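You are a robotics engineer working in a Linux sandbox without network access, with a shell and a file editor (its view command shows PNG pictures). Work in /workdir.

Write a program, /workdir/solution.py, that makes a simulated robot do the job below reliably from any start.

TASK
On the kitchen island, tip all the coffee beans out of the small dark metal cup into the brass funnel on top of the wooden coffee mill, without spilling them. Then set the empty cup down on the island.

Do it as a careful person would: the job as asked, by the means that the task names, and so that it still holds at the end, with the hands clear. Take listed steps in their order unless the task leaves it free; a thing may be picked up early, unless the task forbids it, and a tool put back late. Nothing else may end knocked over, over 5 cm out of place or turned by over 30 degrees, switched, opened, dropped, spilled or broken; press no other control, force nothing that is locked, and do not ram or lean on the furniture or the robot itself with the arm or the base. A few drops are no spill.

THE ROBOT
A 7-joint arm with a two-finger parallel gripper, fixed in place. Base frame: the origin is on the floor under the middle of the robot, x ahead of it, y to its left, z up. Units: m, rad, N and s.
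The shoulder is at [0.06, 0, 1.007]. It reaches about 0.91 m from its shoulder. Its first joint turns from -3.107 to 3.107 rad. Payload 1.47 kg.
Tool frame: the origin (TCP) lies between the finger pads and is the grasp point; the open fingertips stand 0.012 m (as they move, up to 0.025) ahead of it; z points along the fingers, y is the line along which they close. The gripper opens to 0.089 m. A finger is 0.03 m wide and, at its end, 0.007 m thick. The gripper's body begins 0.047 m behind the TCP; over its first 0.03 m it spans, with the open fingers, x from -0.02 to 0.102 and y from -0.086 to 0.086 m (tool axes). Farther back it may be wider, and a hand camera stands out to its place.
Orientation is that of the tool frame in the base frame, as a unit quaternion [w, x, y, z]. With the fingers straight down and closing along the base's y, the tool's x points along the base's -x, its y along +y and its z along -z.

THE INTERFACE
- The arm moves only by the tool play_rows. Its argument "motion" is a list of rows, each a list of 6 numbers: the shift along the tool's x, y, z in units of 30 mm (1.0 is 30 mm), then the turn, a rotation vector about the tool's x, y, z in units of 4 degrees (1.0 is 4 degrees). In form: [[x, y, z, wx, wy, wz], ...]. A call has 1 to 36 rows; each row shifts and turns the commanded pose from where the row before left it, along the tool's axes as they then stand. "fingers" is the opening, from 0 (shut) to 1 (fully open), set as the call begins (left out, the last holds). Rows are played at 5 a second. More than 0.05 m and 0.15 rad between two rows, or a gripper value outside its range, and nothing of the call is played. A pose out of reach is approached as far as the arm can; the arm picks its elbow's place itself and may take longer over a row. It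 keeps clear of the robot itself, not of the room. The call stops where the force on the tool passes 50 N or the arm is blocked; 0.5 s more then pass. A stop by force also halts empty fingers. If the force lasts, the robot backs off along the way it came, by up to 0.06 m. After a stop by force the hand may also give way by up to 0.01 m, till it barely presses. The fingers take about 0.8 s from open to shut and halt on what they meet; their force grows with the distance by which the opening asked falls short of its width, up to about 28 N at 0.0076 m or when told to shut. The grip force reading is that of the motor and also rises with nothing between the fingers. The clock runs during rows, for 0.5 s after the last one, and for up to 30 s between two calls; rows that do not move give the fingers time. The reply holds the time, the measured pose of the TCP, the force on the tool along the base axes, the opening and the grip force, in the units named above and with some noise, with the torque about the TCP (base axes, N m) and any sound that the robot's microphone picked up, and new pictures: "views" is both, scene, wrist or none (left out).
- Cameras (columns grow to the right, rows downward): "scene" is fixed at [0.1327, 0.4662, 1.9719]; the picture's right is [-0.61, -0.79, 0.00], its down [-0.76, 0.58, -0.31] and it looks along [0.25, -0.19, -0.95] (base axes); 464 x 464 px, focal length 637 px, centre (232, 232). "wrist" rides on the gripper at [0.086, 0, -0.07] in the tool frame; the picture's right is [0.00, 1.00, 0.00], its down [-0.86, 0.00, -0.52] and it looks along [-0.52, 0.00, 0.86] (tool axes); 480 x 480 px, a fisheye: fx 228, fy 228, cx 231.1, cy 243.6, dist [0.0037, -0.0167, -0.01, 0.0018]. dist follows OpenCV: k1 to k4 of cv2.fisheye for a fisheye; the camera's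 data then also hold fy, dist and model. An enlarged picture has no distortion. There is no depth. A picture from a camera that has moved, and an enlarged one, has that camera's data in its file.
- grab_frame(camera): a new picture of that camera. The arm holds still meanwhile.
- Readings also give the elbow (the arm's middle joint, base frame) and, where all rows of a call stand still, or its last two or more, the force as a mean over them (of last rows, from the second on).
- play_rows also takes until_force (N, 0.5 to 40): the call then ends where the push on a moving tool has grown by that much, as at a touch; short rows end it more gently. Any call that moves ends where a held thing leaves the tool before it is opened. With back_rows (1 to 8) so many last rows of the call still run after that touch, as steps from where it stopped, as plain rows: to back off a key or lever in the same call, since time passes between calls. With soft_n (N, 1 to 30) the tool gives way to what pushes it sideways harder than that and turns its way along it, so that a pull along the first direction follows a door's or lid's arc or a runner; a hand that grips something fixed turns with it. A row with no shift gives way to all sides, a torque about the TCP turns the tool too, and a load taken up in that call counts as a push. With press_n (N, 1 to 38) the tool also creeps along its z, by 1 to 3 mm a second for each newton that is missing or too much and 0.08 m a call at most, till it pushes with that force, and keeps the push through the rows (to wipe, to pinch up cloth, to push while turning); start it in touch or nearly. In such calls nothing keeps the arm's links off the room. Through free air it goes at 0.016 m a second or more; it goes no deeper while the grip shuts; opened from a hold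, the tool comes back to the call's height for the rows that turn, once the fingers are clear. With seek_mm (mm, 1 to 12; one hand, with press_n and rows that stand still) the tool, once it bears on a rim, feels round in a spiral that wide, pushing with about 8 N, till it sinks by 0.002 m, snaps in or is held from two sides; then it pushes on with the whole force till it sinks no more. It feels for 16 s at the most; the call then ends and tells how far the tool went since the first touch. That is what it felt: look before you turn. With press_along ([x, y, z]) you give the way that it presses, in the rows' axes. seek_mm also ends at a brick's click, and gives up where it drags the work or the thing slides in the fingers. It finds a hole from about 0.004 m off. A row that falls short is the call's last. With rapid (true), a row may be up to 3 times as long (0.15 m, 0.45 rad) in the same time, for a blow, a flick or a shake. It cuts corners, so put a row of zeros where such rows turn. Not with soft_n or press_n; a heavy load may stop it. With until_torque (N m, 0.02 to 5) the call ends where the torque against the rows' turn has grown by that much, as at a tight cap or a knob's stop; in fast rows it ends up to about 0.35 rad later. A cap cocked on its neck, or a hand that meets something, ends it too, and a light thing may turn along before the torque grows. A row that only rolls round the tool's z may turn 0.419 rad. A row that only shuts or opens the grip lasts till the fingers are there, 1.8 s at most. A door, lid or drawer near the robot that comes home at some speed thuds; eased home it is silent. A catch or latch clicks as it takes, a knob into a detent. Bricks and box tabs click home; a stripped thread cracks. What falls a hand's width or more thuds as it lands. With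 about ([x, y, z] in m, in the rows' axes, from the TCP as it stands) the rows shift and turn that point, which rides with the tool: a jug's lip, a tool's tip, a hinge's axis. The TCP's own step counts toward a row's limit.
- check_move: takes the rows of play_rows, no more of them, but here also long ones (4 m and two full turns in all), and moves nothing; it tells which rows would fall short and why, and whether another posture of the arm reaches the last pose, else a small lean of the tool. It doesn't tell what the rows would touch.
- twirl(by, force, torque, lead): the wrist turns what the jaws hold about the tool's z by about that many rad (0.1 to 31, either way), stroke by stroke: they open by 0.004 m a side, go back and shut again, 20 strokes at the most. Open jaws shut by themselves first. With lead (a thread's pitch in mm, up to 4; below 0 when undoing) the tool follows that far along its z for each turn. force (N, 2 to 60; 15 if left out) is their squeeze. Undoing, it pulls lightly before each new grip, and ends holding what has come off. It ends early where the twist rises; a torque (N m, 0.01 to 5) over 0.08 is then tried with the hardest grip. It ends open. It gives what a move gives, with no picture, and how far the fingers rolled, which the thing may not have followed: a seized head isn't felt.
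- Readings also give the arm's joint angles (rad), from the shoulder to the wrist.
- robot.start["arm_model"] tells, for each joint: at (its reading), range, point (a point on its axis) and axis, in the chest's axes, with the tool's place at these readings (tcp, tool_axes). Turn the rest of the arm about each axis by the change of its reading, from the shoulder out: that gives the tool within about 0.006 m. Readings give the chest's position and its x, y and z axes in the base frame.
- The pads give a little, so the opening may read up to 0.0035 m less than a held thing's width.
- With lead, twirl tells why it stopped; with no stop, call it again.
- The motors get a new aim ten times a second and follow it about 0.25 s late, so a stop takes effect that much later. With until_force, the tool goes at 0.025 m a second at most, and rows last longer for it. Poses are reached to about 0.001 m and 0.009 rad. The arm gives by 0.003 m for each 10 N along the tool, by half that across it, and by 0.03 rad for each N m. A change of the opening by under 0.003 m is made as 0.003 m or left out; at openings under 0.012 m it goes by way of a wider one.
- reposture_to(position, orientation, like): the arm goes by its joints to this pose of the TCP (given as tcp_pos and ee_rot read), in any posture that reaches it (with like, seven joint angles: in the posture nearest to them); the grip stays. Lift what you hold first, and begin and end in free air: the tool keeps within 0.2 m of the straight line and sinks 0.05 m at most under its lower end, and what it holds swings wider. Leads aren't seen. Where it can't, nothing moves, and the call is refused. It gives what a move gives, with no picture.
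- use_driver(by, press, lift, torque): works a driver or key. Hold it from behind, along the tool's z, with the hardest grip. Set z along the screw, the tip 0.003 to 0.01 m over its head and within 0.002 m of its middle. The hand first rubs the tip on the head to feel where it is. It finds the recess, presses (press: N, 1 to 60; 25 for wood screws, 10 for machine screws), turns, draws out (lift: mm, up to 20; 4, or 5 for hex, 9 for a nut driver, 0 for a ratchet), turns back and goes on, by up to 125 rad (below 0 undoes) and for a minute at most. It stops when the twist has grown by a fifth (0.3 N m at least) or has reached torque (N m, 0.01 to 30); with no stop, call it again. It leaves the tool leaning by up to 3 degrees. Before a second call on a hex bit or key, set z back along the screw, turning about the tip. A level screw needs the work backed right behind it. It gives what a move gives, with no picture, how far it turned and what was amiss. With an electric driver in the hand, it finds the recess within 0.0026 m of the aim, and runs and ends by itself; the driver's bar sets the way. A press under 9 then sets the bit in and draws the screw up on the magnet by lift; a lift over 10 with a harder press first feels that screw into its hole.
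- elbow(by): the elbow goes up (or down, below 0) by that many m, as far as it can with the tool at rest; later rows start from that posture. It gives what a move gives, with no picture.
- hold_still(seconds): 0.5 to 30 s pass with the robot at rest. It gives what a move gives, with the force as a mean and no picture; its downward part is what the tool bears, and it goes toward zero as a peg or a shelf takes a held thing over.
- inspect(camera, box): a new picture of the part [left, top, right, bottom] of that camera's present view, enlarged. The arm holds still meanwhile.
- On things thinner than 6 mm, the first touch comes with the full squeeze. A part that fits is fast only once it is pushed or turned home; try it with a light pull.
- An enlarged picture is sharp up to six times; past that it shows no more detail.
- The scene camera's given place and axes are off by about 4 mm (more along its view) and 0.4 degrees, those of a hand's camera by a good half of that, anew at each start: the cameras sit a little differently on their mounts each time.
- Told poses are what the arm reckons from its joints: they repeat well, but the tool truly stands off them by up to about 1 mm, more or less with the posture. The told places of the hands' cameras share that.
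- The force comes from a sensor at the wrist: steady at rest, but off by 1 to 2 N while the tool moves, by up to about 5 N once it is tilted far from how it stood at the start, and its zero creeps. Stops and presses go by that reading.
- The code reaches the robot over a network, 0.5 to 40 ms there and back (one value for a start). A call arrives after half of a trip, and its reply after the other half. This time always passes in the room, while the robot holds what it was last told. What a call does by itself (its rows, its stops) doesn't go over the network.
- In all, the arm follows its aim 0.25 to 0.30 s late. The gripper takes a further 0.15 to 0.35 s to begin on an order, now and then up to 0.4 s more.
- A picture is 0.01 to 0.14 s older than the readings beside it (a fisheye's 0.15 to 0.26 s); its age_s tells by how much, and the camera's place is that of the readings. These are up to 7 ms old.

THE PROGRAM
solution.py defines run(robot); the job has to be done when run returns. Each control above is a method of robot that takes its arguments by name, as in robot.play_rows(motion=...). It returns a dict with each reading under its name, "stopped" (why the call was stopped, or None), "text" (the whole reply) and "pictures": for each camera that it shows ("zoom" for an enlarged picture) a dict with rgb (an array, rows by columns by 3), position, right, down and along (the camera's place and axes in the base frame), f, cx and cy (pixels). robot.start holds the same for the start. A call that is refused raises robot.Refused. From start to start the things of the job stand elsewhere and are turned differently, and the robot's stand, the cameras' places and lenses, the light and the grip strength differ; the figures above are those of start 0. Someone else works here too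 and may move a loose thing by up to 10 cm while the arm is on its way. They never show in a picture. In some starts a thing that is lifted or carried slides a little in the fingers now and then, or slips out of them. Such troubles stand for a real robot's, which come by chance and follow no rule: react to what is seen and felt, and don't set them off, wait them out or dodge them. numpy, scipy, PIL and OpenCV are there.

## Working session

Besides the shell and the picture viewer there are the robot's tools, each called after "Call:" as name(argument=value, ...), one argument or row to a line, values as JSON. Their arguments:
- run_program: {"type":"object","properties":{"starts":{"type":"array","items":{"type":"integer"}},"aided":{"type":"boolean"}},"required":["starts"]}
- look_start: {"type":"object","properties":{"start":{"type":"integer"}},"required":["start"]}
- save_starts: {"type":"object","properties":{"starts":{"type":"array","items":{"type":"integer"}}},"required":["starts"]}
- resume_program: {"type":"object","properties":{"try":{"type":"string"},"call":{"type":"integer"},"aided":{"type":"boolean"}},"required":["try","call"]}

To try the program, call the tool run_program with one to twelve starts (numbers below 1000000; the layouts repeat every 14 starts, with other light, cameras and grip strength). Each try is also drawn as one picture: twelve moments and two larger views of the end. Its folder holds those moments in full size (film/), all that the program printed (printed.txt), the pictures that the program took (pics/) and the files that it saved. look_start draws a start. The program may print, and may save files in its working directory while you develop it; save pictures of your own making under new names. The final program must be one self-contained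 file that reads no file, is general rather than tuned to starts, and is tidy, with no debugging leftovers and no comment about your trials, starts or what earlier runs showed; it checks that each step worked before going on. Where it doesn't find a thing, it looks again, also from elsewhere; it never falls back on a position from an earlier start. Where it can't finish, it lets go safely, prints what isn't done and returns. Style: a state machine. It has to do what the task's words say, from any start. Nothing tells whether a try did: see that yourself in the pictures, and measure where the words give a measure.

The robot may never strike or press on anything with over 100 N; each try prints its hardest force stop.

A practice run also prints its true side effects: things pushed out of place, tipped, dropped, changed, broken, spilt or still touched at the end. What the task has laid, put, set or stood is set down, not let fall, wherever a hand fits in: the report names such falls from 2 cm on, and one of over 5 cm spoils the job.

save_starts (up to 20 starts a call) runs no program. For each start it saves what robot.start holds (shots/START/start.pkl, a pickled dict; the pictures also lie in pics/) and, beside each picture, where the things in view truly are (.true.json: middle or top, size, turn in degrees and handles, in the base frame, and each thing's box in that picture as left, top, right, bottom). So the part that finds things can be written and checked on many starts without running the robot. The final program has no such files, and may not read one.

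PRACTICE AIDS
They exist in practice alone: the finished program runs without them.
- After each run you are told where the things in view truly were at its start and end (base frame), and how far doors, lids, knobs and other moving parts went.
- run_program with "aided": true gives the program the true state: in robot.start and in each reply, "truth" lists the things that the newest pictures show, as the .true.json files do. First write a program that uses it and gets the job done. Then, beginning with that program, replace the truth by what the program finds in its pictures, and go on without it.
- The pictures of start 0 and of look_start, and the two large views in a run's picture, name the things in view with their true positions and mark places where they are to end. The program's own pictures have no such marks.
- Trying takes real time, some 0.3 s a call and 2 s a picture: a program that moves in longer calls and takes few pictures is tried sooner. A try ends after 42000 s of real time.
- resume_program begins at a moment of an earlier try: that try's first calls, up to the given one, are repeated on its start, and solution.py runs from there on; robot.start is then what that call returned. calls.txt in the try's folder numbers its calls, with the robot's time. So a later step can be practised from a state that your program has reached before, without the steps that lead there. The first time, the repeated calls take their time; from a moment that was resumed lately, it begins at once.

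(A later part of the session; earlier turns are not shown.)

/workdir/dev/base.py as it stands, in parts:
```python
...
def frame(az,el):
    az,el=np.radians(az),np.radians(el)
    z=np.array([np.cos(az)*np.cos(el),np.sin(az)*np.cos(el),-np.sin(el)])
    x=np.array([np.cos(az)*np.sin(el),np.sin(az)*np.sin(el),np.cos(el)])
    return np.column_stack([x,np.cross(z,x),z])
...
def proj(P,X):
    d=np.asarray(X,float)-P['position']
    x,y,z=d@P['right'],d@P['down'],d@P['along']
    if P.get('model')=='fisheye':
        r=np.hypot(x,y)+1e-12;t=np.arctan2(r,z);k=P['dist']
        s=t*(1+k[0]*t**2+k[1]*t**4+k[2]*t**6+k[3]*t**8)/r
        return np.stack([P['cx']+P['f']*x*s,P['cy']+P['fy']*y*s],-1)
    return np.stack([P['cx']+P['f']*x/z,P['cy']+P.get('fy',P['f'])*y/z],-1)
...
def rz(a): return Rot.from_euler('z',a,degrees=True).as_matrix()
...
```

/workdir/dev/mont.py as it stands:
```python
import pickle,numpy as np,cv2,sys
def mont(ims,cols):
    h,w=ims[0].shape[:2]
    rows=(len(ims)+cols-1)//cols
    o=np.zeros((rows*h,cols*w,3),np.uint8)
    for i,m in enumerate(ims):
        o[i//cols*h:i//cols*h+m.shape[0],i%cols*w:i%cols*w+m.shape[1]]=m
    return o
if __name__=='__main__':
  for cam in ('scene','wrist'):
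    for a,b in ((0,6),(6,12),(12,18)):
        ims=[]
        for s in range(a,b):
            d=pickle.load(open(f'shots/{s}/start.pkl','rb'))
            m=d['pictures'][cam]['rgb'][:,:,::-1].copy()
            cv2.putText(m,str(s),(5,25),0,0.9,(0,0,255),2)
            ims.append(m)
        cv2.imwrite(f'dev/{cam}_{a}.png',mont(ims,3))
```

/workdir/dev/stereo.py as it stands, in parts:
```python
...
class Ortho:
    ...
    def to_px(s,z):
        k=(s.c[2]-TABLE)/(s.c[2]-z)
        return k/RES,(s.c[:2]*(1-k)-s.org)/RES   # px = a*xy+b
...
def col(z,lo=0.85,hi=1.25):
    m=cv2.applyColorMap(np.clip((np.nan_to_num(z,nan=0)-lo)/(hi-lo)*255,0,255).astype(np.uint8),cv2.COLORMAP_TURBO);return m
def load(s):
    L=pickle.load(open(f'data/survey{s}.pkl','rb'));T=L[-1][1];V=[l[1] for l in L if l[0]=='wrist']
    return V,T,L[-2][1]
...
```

View /workdir/dev/m.png

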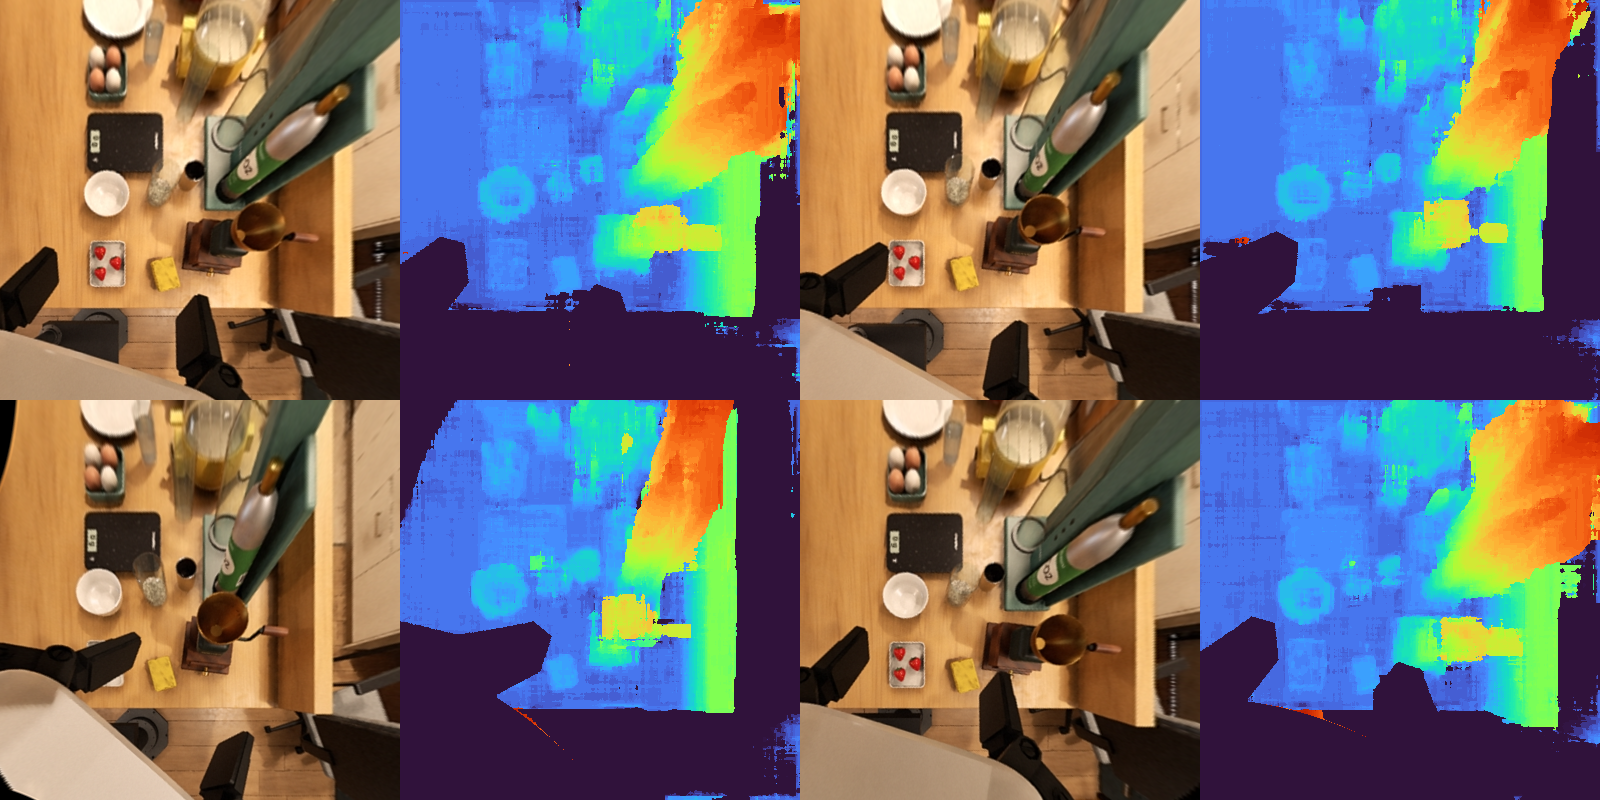

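```bash
cd /workdir; for s in 0 1 3 6 9; do python3 dev/stereo.py $s; done; cat > dev/fuse.py <<'E'
import sys;sys.path.insert(0,'dev')
from stereo import *
CELL=0.004
def fuse(O,m,n=150):
    org=m[:2]-n*CELL/2
    zs=np.arange(0.9+CELL/2,1.24,CELL)
    free=np.zeros((len(zs),n,n),np.float32);occ=free.copy();beh=free.copy()
    for o in O:
        Z=np.nan_to_num(o.z,nan=9).astype(np.float32)
        for l,z in enumerate(zs):
            a,b=o.to_px(z);t=a*org+b;k=a*CELL
            w=cv2.warpAffine(Z,np.array([[k,0,t[0]],[0,k,t[1]]]),(n,n),flags=cv2.INTER_NEAREST|cv2.WARP_INVERSE_MAP,borderValue=9)
            d=z-w
            free[l]+=d>0.002;occ[l]+=(d<=0.002)&(d>-0.02);beh[l]+=(d<=-0.02)&(w<8)
    solid=~((free>=2)&(free>occ))&(occ+beh>0)
    solid=ndi.binary_opening(solid,np.ones((1,2,2)))
    H=np.where(solid.any(0),zs[len(zs)-1-solid[::-1].argmax(0)],0.9)
    return org,H
if __name__=='__main__':
  ims=[]
  for s in (0,1,3,6,9,11):
    V,T,S=load(s);O=[]
    for d in pickle.load(open(f'data/ortho{s}.pkl','rb')):
        o=Ortho.__new__(Ortho);o.__dict__.update(d);O.append(o)
    m=np.array(T['bean cup']['centre'])
    org,H=fuse(O,m,130)
    im=cv2.resize(col(H,0.88,1.15),None,fx=4,fy=4,interpolation=cv2.INTER_NEAREST)
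    for nme,r in (('bean cup',.028),('coffee mill',.045),('rice jar',.036),('gas cylinder',.03),('small bowl',.058)):
        if nme in T:
            c=((np.array(T[nme]['centre'][:2])-org)/CELL+.5)*4;cv2.circle(im,(int(c[0]),int(c[1])),int(r/CELL*4),(255,255,255),1)
    ims.append(im[::-1])
  cv2.imwrite('dev/m.png',mont(ims,3))
  for k,v in T.items(): print(k,v.get('size'),v.get('foot_top_z'))
E
python3 dev/fuse.py
```

```text
16.76210379600525
16.846323251724243
16.707981824874878
17.078676223754883
17.141592979431152
bean cup [0.056, 0.055, 0.06] [0.9, 0.96]
coffee mill [0.14, 0.14, 0.196] [0.9, 1.096]
strawberry [0.039, 0.034, 0.029] [0.904, 0.933]
berry punnet [0.13, 0.1, 0.02] [0.9, 0.92]
sponge None None
small bowl [0.12, 0.117, 0.051] [0.9, 0.951]
mill crank None None
mill drawer None None
soda maker head None None
gas cylinder [0.06, 0.06, 0.25] [0.922, 1.172]
rice jar [0.072, 0.07, 0.11] [0.9, 1.01]
soda maker [0.27, 0.13, 0.475] [0.9, 1.375]
kitchen scale tare button None None
```

View /workdir/dev/m.png

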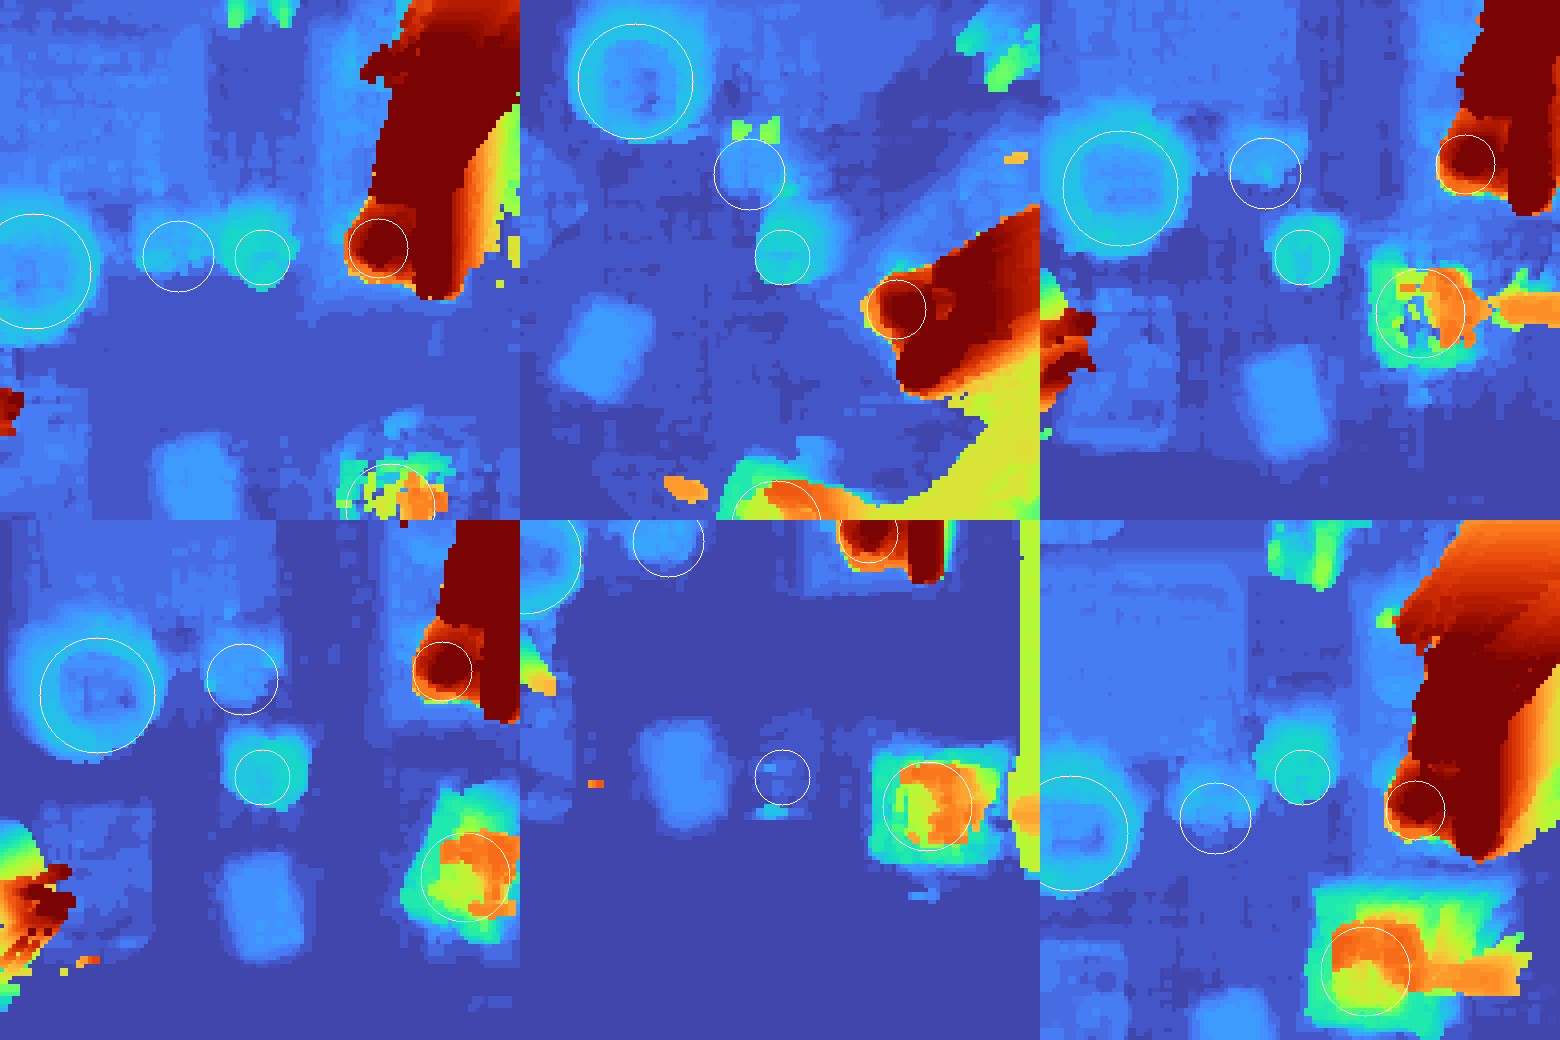

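```bash
cd /workdir; cat > dev/millfit.py <<'E'
import sys;sys.path.insert(0,'dev')
from base import *
from mont import mont
import cv2,itertools
def box(lo,hi):
    c=np.array(list(itertools.product(*zip(lo,hi))));return [np.linspace(a,b,10) for a,b in itertools.combinations(c,2) if (a!=b).sum()==1]
def ring(r,z):
    t=np.linspace(0,2*np.pi,40);return [np.stack([r*np.cos(t),r*np.sin(t),z+0*t],1)]
M=box((-.07,-.07,0),(.07,.07,.01))+box((-.06,-.06,.01),(.06,.06,.072))+box((-.038,-.038,.072),(.038,.038,.14))+ring(.045,.196)+box((.078,-.01,.158),(.136,.01,.178))+box((-.01,-.095,.022),(.01,-.06,.042))+box((.038,-.005,.103),(.075,.005,.113))
def draw(P,c,yaw,half):
    u0=proj(P,c+[0,0,0.1]);k=500/(2*half)
    m=cv2.warpAffine(P['rgb'][...,::-1],np.array([[k,0,250-k*u0[0]],[0,k,250-k*u0[1]]]),(500,500),flags=cv2.INTER_CUBIC);m=(255*(m/255.)**.6).astype(np.uint8)
    for l in M: cv2.polylines(m,[((proj(P,l@rz(yaw).T+c)-u0)*k+250).astype(np.int32)],False,(255,0,0),1)
    return m
L=pickle.load(open('runs/003_start0/log.pkl','rb'));c=np.array([.442,.328,.9])
ims=[draw(L[1][1],c,177,230),draw(L[6][1],c,177,100)]
L=pickle.load(open('data/survey1.pkl','rb'));ims.append(draw(L[0][1],np.array([.706,-.069,.9]),158,70))
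cv2.imwrite('dev/m.png',mont(ims,3))
E
python3 dev/millfit.py
```

```text
(no output)
```

View /workdir/dev/m.png

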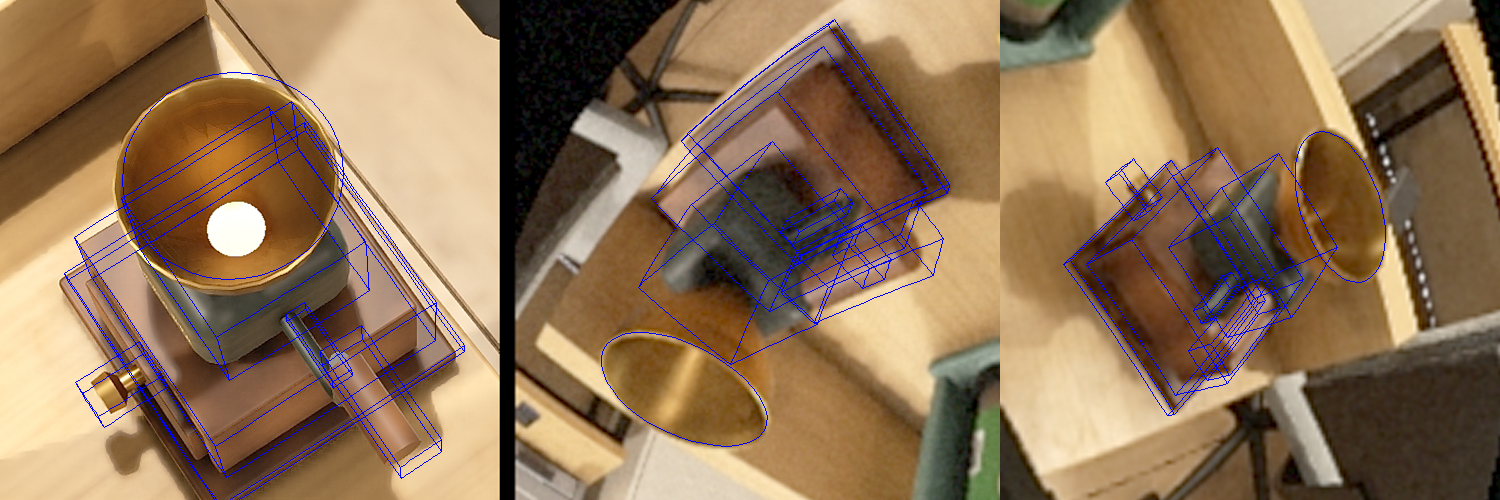

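```bash
cd /workdir; mkdir -p dev/src; cat > dev/src/a_head.py <<'E'
"""Tip the coffee beans from the metal cup into the mill's funnel and set the cup down.

The hand camera surveys the island. The cup, the funnel and any glass jar are found by
their rims; everything else enters a height map made by stereo. A slanted grasp, a pour
that rolls the hand over and a free place for the cup are planned against that map with
a model of the arm. Each step is checked by sight or feel before the next one begins.

Units are m, rad, N and s. A pose is a pair (position, rotation matrix) in the base frame.
"""
import itertools

import cv2
import numpy as np
from scipy import ndimage
from scipy.spatial.transform import Rotation

UP = np.array([0.0, 0.0, 1.0])
DEG = np.pi / 180

# Sizes of things. Heights count from the island's top.
ISLAND_Z = 0.90
CUP_RADIUS, CUP_FOOT_RADIUS, CUP_HEIGHT = 0.028, 0.024, 0.060
FUNNEL_RADIUS, FUNNEL_HEIGHT = 0.0455, 0.196
JAR_RADIUS, JAR_HEIGHT, JAR_FILL = 0.036, 0.110, 0.025
CRANK_REACH, CRANK_HEIGHT = (0.088, 0.126), 0.168
MILL_BOXES = np.array([                              # low and high corners, x along the crank
    [(-0.071, -0.071, 0.000), (0.071, 0.071, 0.012)],    # foot
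    [(-0.061, -0.061, 0.000), (0.061, 0.061, 0.073)],    # wooden case
    [(-0.040, -0.040, 0.000), (0.040, 0.040, 0.142)],    # iron housing
    [(-0.012, -0.097, 0.000), (0.012, 0.000, 0.044)],    # drawer knob
    [(0.000, -0.009, 0.100), (0.084, 0.009, 0.118)],     # crank shaft
    [(0.066, -0.012, 0.100), (0.137, 0.012, 0.180)],     # crank arm and handle
])


# ---------------------------------------------------------------------------- geometry

def unit(v):
    return v / np.linalg.norm(v, axis=-1, keepdims=True)


def heading(angle):
    """Level unit vector(s) at that angle from the base's x."""
    return np.stack([np.cos(angle), np.sin(angle), np.zeros_like(angle)], -1)


def turn(vector):
    return Rotation.from_rotvec(vector).as_matrix()


def turn_between(rot_a, rot_b):
    """Rotation vector, in the axes of rot_a, that leads to rot_b."""
    return Rotation.from_matrix(rot_a.T @ rot_b).as_rotvec()


def hand_rotation(azimuth, pitch, roll=0.0):
    """Fingers along the azimuth, pitched below level; the camera is on top at no roll."""
    z = np.cos(pitch) * heading(azimuth) - np.sin(pitch) * UP
    x = np.sin(pitch) * heading(azimuth) + np.cos(pitch) * UP
    return np.column_stack([x, np.cross(z, x), z]) @ turn(roll * UP)


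def subdivide(poses, step, angle):
    """The poses after the first, with more put in so that no step or turn is larger."""
    out = []
    for (p0, r0), (p1, r1) in zip(poses, poses[1:]):
        vector = turn_between(r0, r1)
        count = int(np.ceil(max(np.linalg.norm(p1 - p0) / step,
                                np.linalg.norm(vector) / angle, 1e-6)))
        shares = np.arange(1, count + 1)[:, None] / count
        out += zip(p0 + shares * (p1 - p0), r0 @ turn(shares * vector))
    return out


def hand_spheres(opening):
    """The hand as rows of (x, y, z, radius) in the tool frame."""
    half = opening / 2
    tip = 0.025 - 0.013 * (opening / 0.089) ** 2.7
    rows = []

    def bar(a, b, radius, count):
        rows.extend([*point, radius] for point in np.linspace(a, b, count))

    for side in (-1, 1):
        hub = (0, side * (half + 0.009), tip - 0.049)
        knuckle = (0, side * (0.049 + 0.65 * half), 1.35 * tip - 0.087)
        for x in (-0.012, -0.004, 0.004, 0.012):
            y = side * (half + 0.0035)
            bar((x, y, tip - 0.003), (x, y, tip - 0.04), 0.0035, 7)
        for x in (-0.006, 0.006):
            y = side * (half + 0.007)
            bar((x, y, tip - 0.015), (x, y, tip - 0.04), 0.0065, 4)
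        bar(hub, knuckle, 0.011, 4)
        bar(knuckle, (0, side * 0.045, -0.086), 0.009, 3)
        bar(hub, (0, side * 0.025, -0.058), 0.008, 3)
        bar((-0.042, side * 0.01, -0.094), (-0.042, side * 0.01, -0.113), 0.016, 2)
        bar((0.003, side * 0.022, -0.09), (0, side * 0.012, -0.14), 0.037, 3)
    for x in (-0.008, 0.016):
        bar((x, -0.04, -0.061), (x, 0.04, -0.061), 0.014, 6)
    bar((0, 0, -0.17), (0, 0, -0.27), 0.046, 4)
    bar((0.082, 0, -0.098), (0.045, 0, -0.122), 0.009, 4)
    rows.append([0.092, 0, -0.085, 0.021])
    return np.array(rows)


class HeldCup:
    """Where the cup sits in the tool frame: the middle of its rim and its axis."""

    def __init__(self, rim, axis):
        self.rim, self.axis = rim, axis
        self.axes = np.column_stack([np.cross([0, 1, 0], axis), [0, 1, 0], axis])
        self.pitch = np.arctan2(-axis[2], axis[0])    # of the hand, with the cup upright

    @classmethod
    def gripped(cls, pitch, height):
        axis = np.array([np.cos(pitch), 0, -np.sin(pitch)])
        return cls((CUP_HEIGHT - height) * axis, axis)

    def spheres(self):
        around = heading(np.arange(12) * 30 * DEG) @ self.axes.T
        rows = []
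        for share in (0.08, 0.36, 0.64, 0.92):
            radius = CUP_RADIUS + share * (CUP_FOOT_RADIUS - CUP_RADIUS) - 0.005
            points = self.rim - share * CUP_HEIGHT * self.axis + radius * around
            rows.append(np.column_stack([points, np.full(len(points), 0.006)]))
        return np.vstack(rows)

    def upright(self, foot, azimuth):
        """Pose of the hand with the cup standing upright on the point foot."""
        rot = hand_rotation(azimuth, self.pitch)
        return foot + CUP_HEIGHT * UP - rot @ self.rim, rot


def reading_pose(reading):
    w, x, y, z = reading["ee_rot"]
    return np.array(reading["tcp_pos"]), Rotation.from_quat([x, y, z, w]).as_matrix()


E
cat > dev/src/b_see.py <<'E'
# ---------------------------------------------------------------------------- seeing

class View:
    """A picture with its camera, and a mask of the pixels that nothing of ours hides."""

    def __init__(self, picture, hidden_by=()):
        self.data = picture
        self.rgb = np.asarray(picture["rgb"], np.float32)
        self.position = np.asarray(picture["position"], float)
        self.axes = np.column_stack([picture[k] for k in ("right", "down", "along")])
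        self.fisheye = picture.get("model") == "fisheye"
        self.mask = np.ones(self.rgb.shape[:2], np.uint8)
        if self.fisheye:
            size = len(self.mask)
            self.mask[:] = 0
            cv2.circle(self.mask, (size // 2, size // 2), int(0.475 * size), 1, -1)
        for *middle, radius in hidden_by:
            self._hide(np.array(middle), radius + 0.005)

    def _hide(self, middle, radius):
        distance = np.linalg.norm(middle - self.position)
        ray = (middle - self.position) / distance
        if distance < 1.3 * radius or ray @ self.axes[:, 2] < 0.1:
            return
        across = np.linalg.svd(ray[None])[2][1:]
        around = heading(np.arange(16) * np.pi / 8)[:, :2] @ across
        outline = middle + around * distance * np.tan(np.arcsin(radius / distance))
        cv2.fillPoly(self.mask, [self.project(outline).clip(-2000, 2000).astype(np.int32)], 0)

    def project(self, points):
        x, y, z = np.moveaxis((points - self.position) @ self.axes, -1, 0)
        if self.fisheye:
            off_axis = np.hypot(x, y) + 1e-12
            angle = np.minimum(np.arctan2(off_axis, z), 1.45)
            scale = angle * np.polyval([*self.data["dist"][::-1], 1], angle ** 2) / off_axis
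        else:
            scale = 1 / np.maximum(z, 1e-6)
        f = self.data["f"]
        return np.stack([self.data["cx"] + f * x * scale,
                         self.data["cy"] + self.data.get("fy", f) * y * scale], -1)

    def sample(self, points):
        """Colours at a 2-D array of points, and which of the points are in sight."""
        pixels = self.project(points).astype(np.float32)
        return (cv2.remap(self.rgb, pixels, None, cv2.INTER_CUBIC).clip(0, 255),
                cv2.remap(self.mask, pixels, None, cv2.INTER_NEAREST).astype(np.float32))


def grid(middle, reach, cell, axes=np.eye(3)):
    """Square of points round the middle, in the plane of the first two axes."""
    ticks = cell * np.arange(-round(reach / cell), round(reach / cell) + 1)
    return middle + ticks[None, :, None] * axes[:, 0] + ticks[:, None, None] * axes[:, 1]


def disc_mean(image, radius):
    """Mean over a disc of that many pixels round each pixel."""
    ticks = np.arange(-int(radius), int(radius) + 1)
    kernel = (np.hypot(ticks[:, None], ticks) <= radius).astype(np.float32)
    return cv2.filter2D(image.astype(np.float32), -1, kernel / kernel.sum())


def shares(rgb):
    """Green and blue as shares of red."""
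    red = rgb[..., 0] + 4
    return (rgb[..., 1] + 2) / red, (rgb[..., 2] + 1) / red


def looks_dark(rgb):
    return rgb.max(-1) < 75


def looks_brass(rgb):
    green, blue = shares(rgb)
    return (green > 0.25) & (green < 0.8) & (blue < 0.36 * green + 0.06) & (rgb[..., 0] > 20)


def looks_grain(rgb):
    green, blue = shares(rgb)
    return (green > 0.8) & (green < 1.03) & (blue > 0.5) & (blue < 0.9) & (rgb[..., 0] > 60)


class Rim:
    """A kind of round vessel: its rim, and the look of what is seen inside that."""

    def __init__(self, radius, height, inside, brighter_outside, least):
        self.radius, self.height, self.inside = radius, height, inside
        self.brighter_outside, self.least = brighter_outside, least

    def evidence(self, view, points, cell):
        """Maps over the points: edge along the rim, rim in sight, inside look, inside in sight."""
        rgb, seen = view.sample(points)
        smooth = cv2.GaussianBlur(np.log(rgb + 20), (0, 0), 0.8)
        if self.brighter_outside:
            smooth = smooth.mean(2)[..., None]
        slope_y, slope_x = np.gradient(smooth, axis=(0, 1))
        edge, sight = np.zeros_like(seen), np.zeros_like(seen)
        spokes = heading(np.arange(36) * 10 * DEG).astype(np.float32)
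        for c, s, _ in spokes:
            outward, sideways = c * slope_x + s * slope_y, c * slope_y - s * slope_x
            if not self.brighter_outside:
                outward = np.abs(outward)
            strength = np.tanh((outward - np.abs(sideways)).max(2).clip(0) / 0.15) * seen
            shift = np.array([[1, 0, c * self.radius / cell], [0, 1, s * self.radius / cell]])
            moved = cv2.warpAffine(cv2.merge([strength, seen]), shift, seen.shape,
                                   flags=cv2.INTER_LINEAR | cv2.WARP_INVERSE_MAP)
            edge += moved[..., 0] / len(spokes)
            sight += moved[..., 1] / len(spokes)
        inner = 0.8 * self.radius / cell
        return np.array([edge, sight, disc_mean(self.inside(rgb) * seen, inner),
                         disc_mean(seen, inner)])

    def search(self, views, middle, reach, cell, axes=np.eye(3)):
        """Best middle for the rim within reach of the given one, in its plane, and its score."""
        points = grid(middle, reach + self.radius + 3 * cell, cell, axes)
        edge, sight, look, inner = sum(self.evidence(view, points, cell) for view in views)
        floor = 0.35 * len(views)
        score = edge / np.maximum(sight, floor) * look / np.maximum(inner, floor)
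        score[np.linalg.norm(points - middle, axis=-1) > reach] = 0
        best = np.unravel_index(score.argmax(), score.shape)
        return points[best], float(score[best])

    def find(self, views, near, reach):
        """Foot of such a vessel standing on the island within reach of near, or None."""
        middle = np.array([near[0], near[1], ISLAND_Z + self.height])
        distance = min(np.linalg.norm(view.position - middle) for view in views)
        middle, _ = self.search(views, middle, reach, np.clip(distance / 170, 0.0015, 0.003))
        middle, score = self.search(views, middle, 0.005, np.clip(distance / 200, 0.001, 0.002))
        return middle - self.height * UP if score > self.least else None


CUP = Rim(CUP_RADIUS - 0.0018, CUP_HEIGHT, looks_dark, True, 0.3)
FUNNEL = Rim(FUNNEL_RADIUS - 0.001, FUNNEL_HEIGHT, looks_brass, False, 0.15)


E
cat > dev/lib.py <<'E'
import glob,pickle,sys,time
sys.path.insert(0,'dev')
from mont import mont
exec(''.join(open(f).read() for f in sorted(glob.glob('dev/src/*.py'))))
np.set_printoptions(precision=3,suppress=True,linewidth=170)
def wview(P,r,extra=None):
    p,R=reading_pose(r);S=hand_spheres(r['grip_width'])
    if extra is not None: S=np.vstack([S,extra])
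    S[:,:3]=S[:,:3]@R.T+p
    return View(P,S)
def load(s):
    L=pickle.load(open(f'data/survey{s}.pkl','rb'));return [wview(l[1],l[2]) for l in L if l[0]=='wrist'],L[-1][1],L[-2][2]
def bgr(v): return (v.rgb[...,::-1]*(0.5+0.5*v.mask[...,None])).astype(np.uint8)
E
cat > dev/t1.py <<'E'
exec(open('dev/lib.py').read())
import json
def two(K,views,mid,reach,cell):
    pts=grid(mid,reach+K.radius,cell);e,s,l,i=sum(K.evidence(v,pts,cell) for v in views);fl=.35*len(views)
    return pts,e/np.maximum(s,fl)*l/np.maximum(i,fl)
def rep(K,views,mid,reach,cell,c):
    pts,sc=two(K,views,np.array([*mid[:2],.9+K.height]),reach,cell);d=np.linalg.norm(pts[...,:2]-c[:2],axis=-1)
    b=np.where(d<0.02,sc,0);k=np.unravel_index(b.argmax(),b.shape);o=np.where(d>0.02,sc,0);j=np.unravel_index(o.argmax(),o.shape)
    return '%.2f err %s other %.2f %s'%(b[k],((pts[k][:2]-c[:2])*1000).round(),o[j],pts[j][:2].round(2))
for s in range(20):
    st=pickle.load(open(f'shots/{s}/start.pkl','rb'));v=View(st['pictures']['scene']);T={t['name']:np.array(t['centre']) for t in json.load(open(f'shots/{s}/pics/000_scene.true.json'))['things']}
    aim=v.position+v.axes[:,2]*(0.9-v.position[2])/v.axes[2,2]
    print(s,np.degrees([np.arctan2(x[1],x[0]-.06) for x in (aim,T['bean cup'],T['coffee mill'])]).round(),rep(CUP,[v],aim,.5,.002,T['bean cup']),'|',rep(FUNNEL,[v],aim,.5,.002,T['coffee mill']))
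for s in (0,1,3,6,9,11):
    V,T,st=load(s);c=np.array(T['bean cup']['centre']);m=np.array(T['coffee mill']['centre']);t=time.time()
    print(s,rep(CUP,V,c,.45,.003,c),'|',rep(FUNNEL,V,c,.45,.003,m),round(time.time()-t,1),(CUP.find(V,c,.1)-c)[:2]*1000,(FUNNEL.find(V,m,.1)-m)[:2]*1000)
L=pickle.load(open('runs/010_start6/log.pkl','rb'));W=[l for l in L if l[0]=='wrist'];H=HeldCup.gripped(45*DEG,.04)
cv2.imwrite('dev/m.png',mont([bgr(V[2]),bgr(wview(*W[0][1:])),bgr(wview(*W[2][1:],H.spheres()))],3))
E
python3 dev/t1.py
```

```text
0 [36. 66. 41.] 0.99 err [-1.  7.] other 0.46 [0.48 0.14] | 0.78 err [1. 4.] other 0.40 [0.3 0.4]
1 [16. 17. -6.] 0.98 err [ 3. -2.] other 0.55 [-0.07  0.13] | 0.78 err [ 3. -0.] other 0.29 [ 0.72 -0.09]
2 [10. 23.  5.] 0.96 err [7. 2.] other 0.42 [ 0.05 -0.37] | 0.85 err [6. 3.] other 0.42 [0.56 0.13]
3 [61. 72. 58.] 0.96 err [ 4. -2.] other 0.51 [0.65 0.32] | 0.85 err [-0. -2.] other 0.36 [0.31 0.44]
4 [56. 65. 44.] 0.97 err [-7. -3.] other 0.58 [0.02 0.21] | 0.83 err [-6. -0.] other 0.42 [ 0.2  -0.02]
5 [40. 57. 40.] 0.99 err [1. 5.] other 0.43 [-0.04  0.25] | 0.82 err [1. 4.] other 0.28 [0.51 0.4 ]
6 [78. 75. 52.] 0.96 err [ 6. -7.] other 0.40 [-0.07  0.18] | 0.86 err [ 5. -6.] other 0.39 [-0.07  0.01]
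7 [63. 76. 50.] 0.98 err [-4. -5.] other 0.43 [-0.17  0.31] | 0.80 err [-6. -5.] other 0.36 [0.47 0.51]
8 [43. 71. 41.] 0.99 err [-4.  0.] other 0.49 [-0.06  0.03] | 0.71 err [-6.  0.] other 0.43 [0.43 0.5 ]
9 [53. 50. 36.] 0.87 err [-3.  7.] other 0.53 [0.12 0.83] | 0.87 err [-4.  6.] other 0.30 [0.56 0.27]
10 [73. 77. 56.] 0.98 err [-1. -5.] other 0.50 [0.01 0.85] | 0.87 err [-5. -4.] other 0.31 [0.37 0.44]
11 [78. 65. 52.] 0.36 err [  1. -13.] other 0.48 [0.02 0.24] | 0.86 err [ -0. -10.] other 0.31 [-0.12  0.01]
12 [56. 69. 53.] 0.99 err [-12.  -1.] other 0.54 [0.13 0.18] | 0.90 err [-8. -1.] other 0.36 [0.37 0.45]
13 [64. 65. 49.] 0.97 err [ 1. -2.] other 0.46 [0.03 0.24] | 0.86 err [1. 1.] other 0.28 [0.23 0.03]
14 [67. 66. 41.] 0.98 err [2. 4.] other 0.57 [0.01 0.2 ] | 0.82 err [-0.  3.] other 0.38 [ 0.1  -0.08]
15 [ 6. 17. -6.] 0.95 err [ 5. -0.] other 0.52 [-0.03 -0.06] | 0.91 err [ 3. -0.] other 0.29 [ 0.73 -0.08]
16 [ 3. 23.  5.] 0.96 err [-0. -0.] other 0.39 [-0.06  0.15] | 0.88 err [1. 1.] other 0.35 [0.54 0.12]
17 [42. 72. 58.] 0.97 err [-8. -2.] other 0.40 [0.46 0.03] | 0.82 err [-6. -2.] other 0.41 [0.45 0.51]
18 [49. 65. 44.] 0.95 err [-0.  4.] other 0.54 [0.01 0.21] | 0.84 err [-1.  5.] other 0.36 [0.34 0.44]
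19 [49. 57. 40.] 0.98 err [1. 4.] other 0.48 [0.03 0.23] | 0.82 err [-1.  3.] other 0.31 [0.45 0.44]
0 0.93 err [0. 3.] other 0.32 [0.41 0.56] | 0.72 err [ 1. -1.] other 0.27 [0.42 0.33] 2.5 [0.   2.68] [ 1.709 -1.452]
1 0.97 err [3. 0.] other 0.29 [0.79 0.14] | 0.75 err [ 3. -2.] other 0.27 [ 0.73 -0.06] 2.4 [2.805 0.   ] [2.01 0.  ]
3 0.91 err [3. 3.] other 0.28 [0.37 0.57] | 0.80 err [5. 2.] other 0.31 [0.35 0.45] 2.4 [5.03 5.03] [5.172 1.724]
6 0.97 err [3. 0.] other 0.27 [0.36 0.61] | 0.73 err [4. 0.] other 0.26 [0.38 0.43] 2.4 [4.531 0.   ] [2.025 0.   ]
9 0.87 err [0. 0.] other 0.37 [0.36 0.82] | 0.71 err [-4. -1.] other 0.26 [0.47 0.31] 2.5 [0. 0.] [-1.741 -1.741]
11 0.94 err [0. 6.] other 0.26 [0.12 0.7 ] | 0.75 err [3. 4.] other 0.29 [0.42 0.49] 2.4 [2.    5.948] [3.76 3.76]
```

View /workdir/dev/m.png

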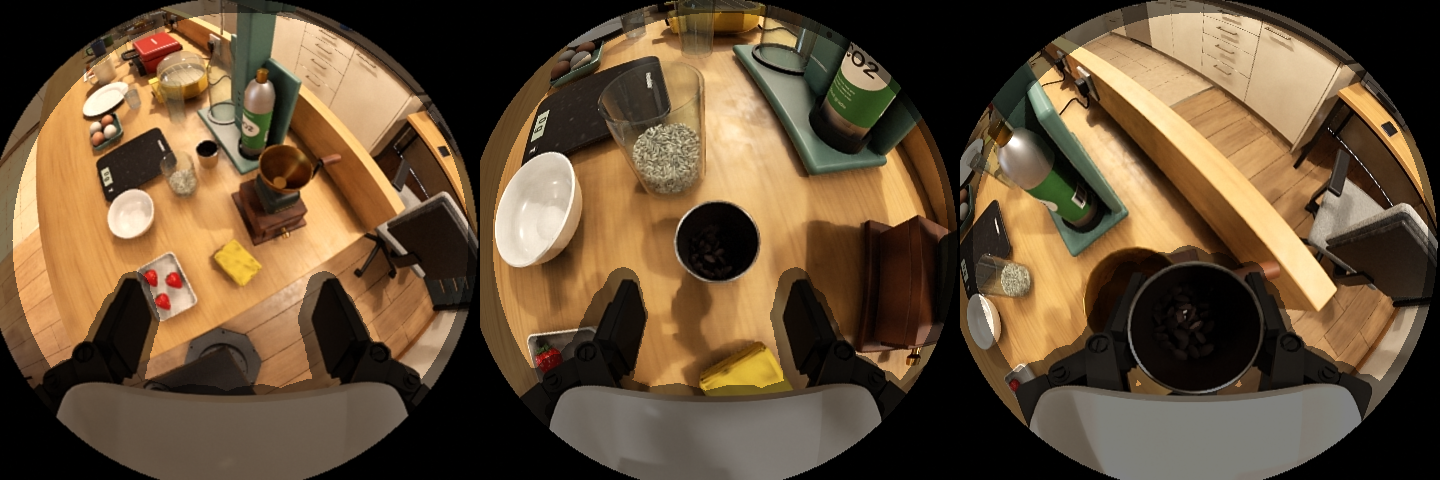

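```bash
cd /workdir; cat > dev/t2.py <<'E'
exec(open('dev/lib.py').read())
ims=[[],[],[],[]]
for s in (0,1,3,6,9,11):
    V,T,st=load(s);j=np.array(T['rice jar']['centre']);m=np.array(T['coffee mill']['centre'])
    for row,(c,z,reach) in enumerate(((j,1.01,.06),(j,.925,.06),(m,1.068,.15))):
        pts=grid(np.array([c[0],c[1],z]),reach,reach/120);S=[v.sample(pts) for v in V]
        im=sum(a*b[...,None] for a,b in S)/(sum(b for a,b in S)[...,None]+1e-6)
        im=im[...,::-1].astype(np.uint8).copy();ims[row].append(im)
        if row==1: print(s,np.mean(shares(im[100:140,100:140,::-1].astype(float)),(1,2)),im[100:140,100:140].mean((0,1)))
    J=Rim(0.035,0.11,lambda r:np.ones(r.shape[:2]),False,0)
    pts=grid(np.array([j[0],j[1],1.01]),.06,.002);e,sg,l,i=sum(J.evidence(v,pts,.002) for v in V);e/=sg+.01
    ims[3].append(cv2.resize((e/e[15:-15,15:-15].max()*255).clip(0,255).astype(np.uint8),(241,241),interpolation=cv2.INTER_NEAREST)[...,None].repeat(3,2))
cv2.imwrite('dev/m.png',mont(sum(ims,[]),6))
E
python3 dev/t2.py
```

```text
0 [0.893 0.694] [114.372 146.489 162.168]
1 [0.903 0.665] [106.276 143.562 157.244]
3 [0.897 0.694] [102.386 131.461 144.805]
6 [0.903 0.7  ] [112.924 144.934 158.594]
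9 [0.875 0.67 ] [114.858 149.261 168.852]
11 [0.847 0.629] [106.861 143.182 167.351]
```

View /workdir/dev/m.png

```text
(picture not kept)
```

```bash
cd /workdir; ls dev dev/src data; cat > dev/t3.py <<'E'
exec(open('dev/lib.py').read())
for s in (0,1,3,6,9,11):
    V,T,st=load(s);m=np.array(T['coffee mill']['centre']);y=T['coffee mill']['yaw']*DEG
    pts=(m*[1,1,0]+1.068*UP+np.linspace(.092,.12,6)[:,None]*heading(np.array(y)))[None]
    print(s,[np.round([*np.mean(shares(v.sample(pts)[0]),(1,2)),v.sample(pts)[0][...,0].mean()],2).tolist() for v in V[::3]])
    pts=grid(np.array(T['bean cup']['centre'])*[1,1,0]+.9*UP,.2,.01);c=V[2].sample(pts)[0].reshape(-1,3);g,b=shares(c)
    print('   table',np.percentile(g,[25,50,75]),np.percentile(b,[25,50,75]))
E
python3 dev/t3.py
```

```text
data:
ortho0.pkl
ortho1.pkl
ortho11.pkl
ortho3.pkl
ortho6.pkl
ortho9.pkl
survey0.pkl
survey1.pkl
survey11.pkl
survey3.pkl
survey6.pkl
survey9.pkl

dev:
base.py
ex1.py
ex2.py
ex3.py
ex4.py
ex5.py
fuse.py
grip.py
k1.py
k2.py
lib.py
m.png
meas.py
millfit.py
mont.py
scene_0.png
scene_12.png
scene_6.png
showlog.py
src
stereo.py
t1.py
t2.py
wrist_0.png
wrist_12.png
wrist_6.png

dev/src:
a_head.py
b_see.py
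0 [[0.6399999856948853, 0.4399999976158142, 133.52000427246094], [0.5799999833106995, 0.3700000047683716, 106.56999969482422], [0.550000011920929, 0.33000001311302185, 109.62999725341797], [0.5799999833106995, 0.3499999940395355, 69.86000061035156]]
   table [0.735 0.786 0.836] [0.417 0.51  0.633]
1 [[0.6100000143051147, 0.3799999952316284, 134.77999877929688], [0.6800000071525574, 0.49000000953674316, 157.7899932861328], [0.6700000166893005, 0.47999998927116394, 160.86000061035156], [0.6200000047683716, 0.4000000059604645, 136.22999572753906]]
   table [0.72  0.781 0.828] [0.373 0.449 0.554]
3 [[0.6000000238418579, 0.38999998569488525, 92.55000305175781], [0.5600000023841858, 0.3400000035762787, 90.7699966430664], [0.6499999761581421, 0.4699999988079071, 114.66999816894531], [0.5899999737739563, 0.3799999952316284, 102.41000366210938]]
   table [0.703 0.771 0.831] [0.385 0.463 0.592]
6 [[0.5600000023841858, 0.3700000047683716, 96.01000213623047], [0.6000000238418579, 0.4099999964237213, 121.45999908447266], [0.6800000071525574, 0.5099999904632568, 163.0399932861328], [0.5600000023841858, 0.3700000047683716, 122.13999938964844]]
   table [0.693 0.742 0.813] [0.37  0.426 0.551]
9 [[0.6200000047683716, 0.41999998688697815, 166.3800048828125], [0.6399999856948853, 0.46000000834465027, 151.82000732421875], [0.6399999856948853, 0.44999998807907104, 166.5800018310547], [0.6200000047683716, 0.41999998688697815, 164.77999877929688]]
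   table [0.698 0.74  0.785] [0.377 0.452 0.537]
11 [[0.5199999809265137, 0.3100000023841858, 100.3499984741211], [0.49000000953674316, 0.25, 91.08999633789062], [0.5199999809265137, 0.28999999165534973, 105.02999877929688], [0.5199999809265137, 0.36000001430511475, 108.5199966430664]]
   table [0.694 0.749 0.833] [0.393 0.516 0.605]
```

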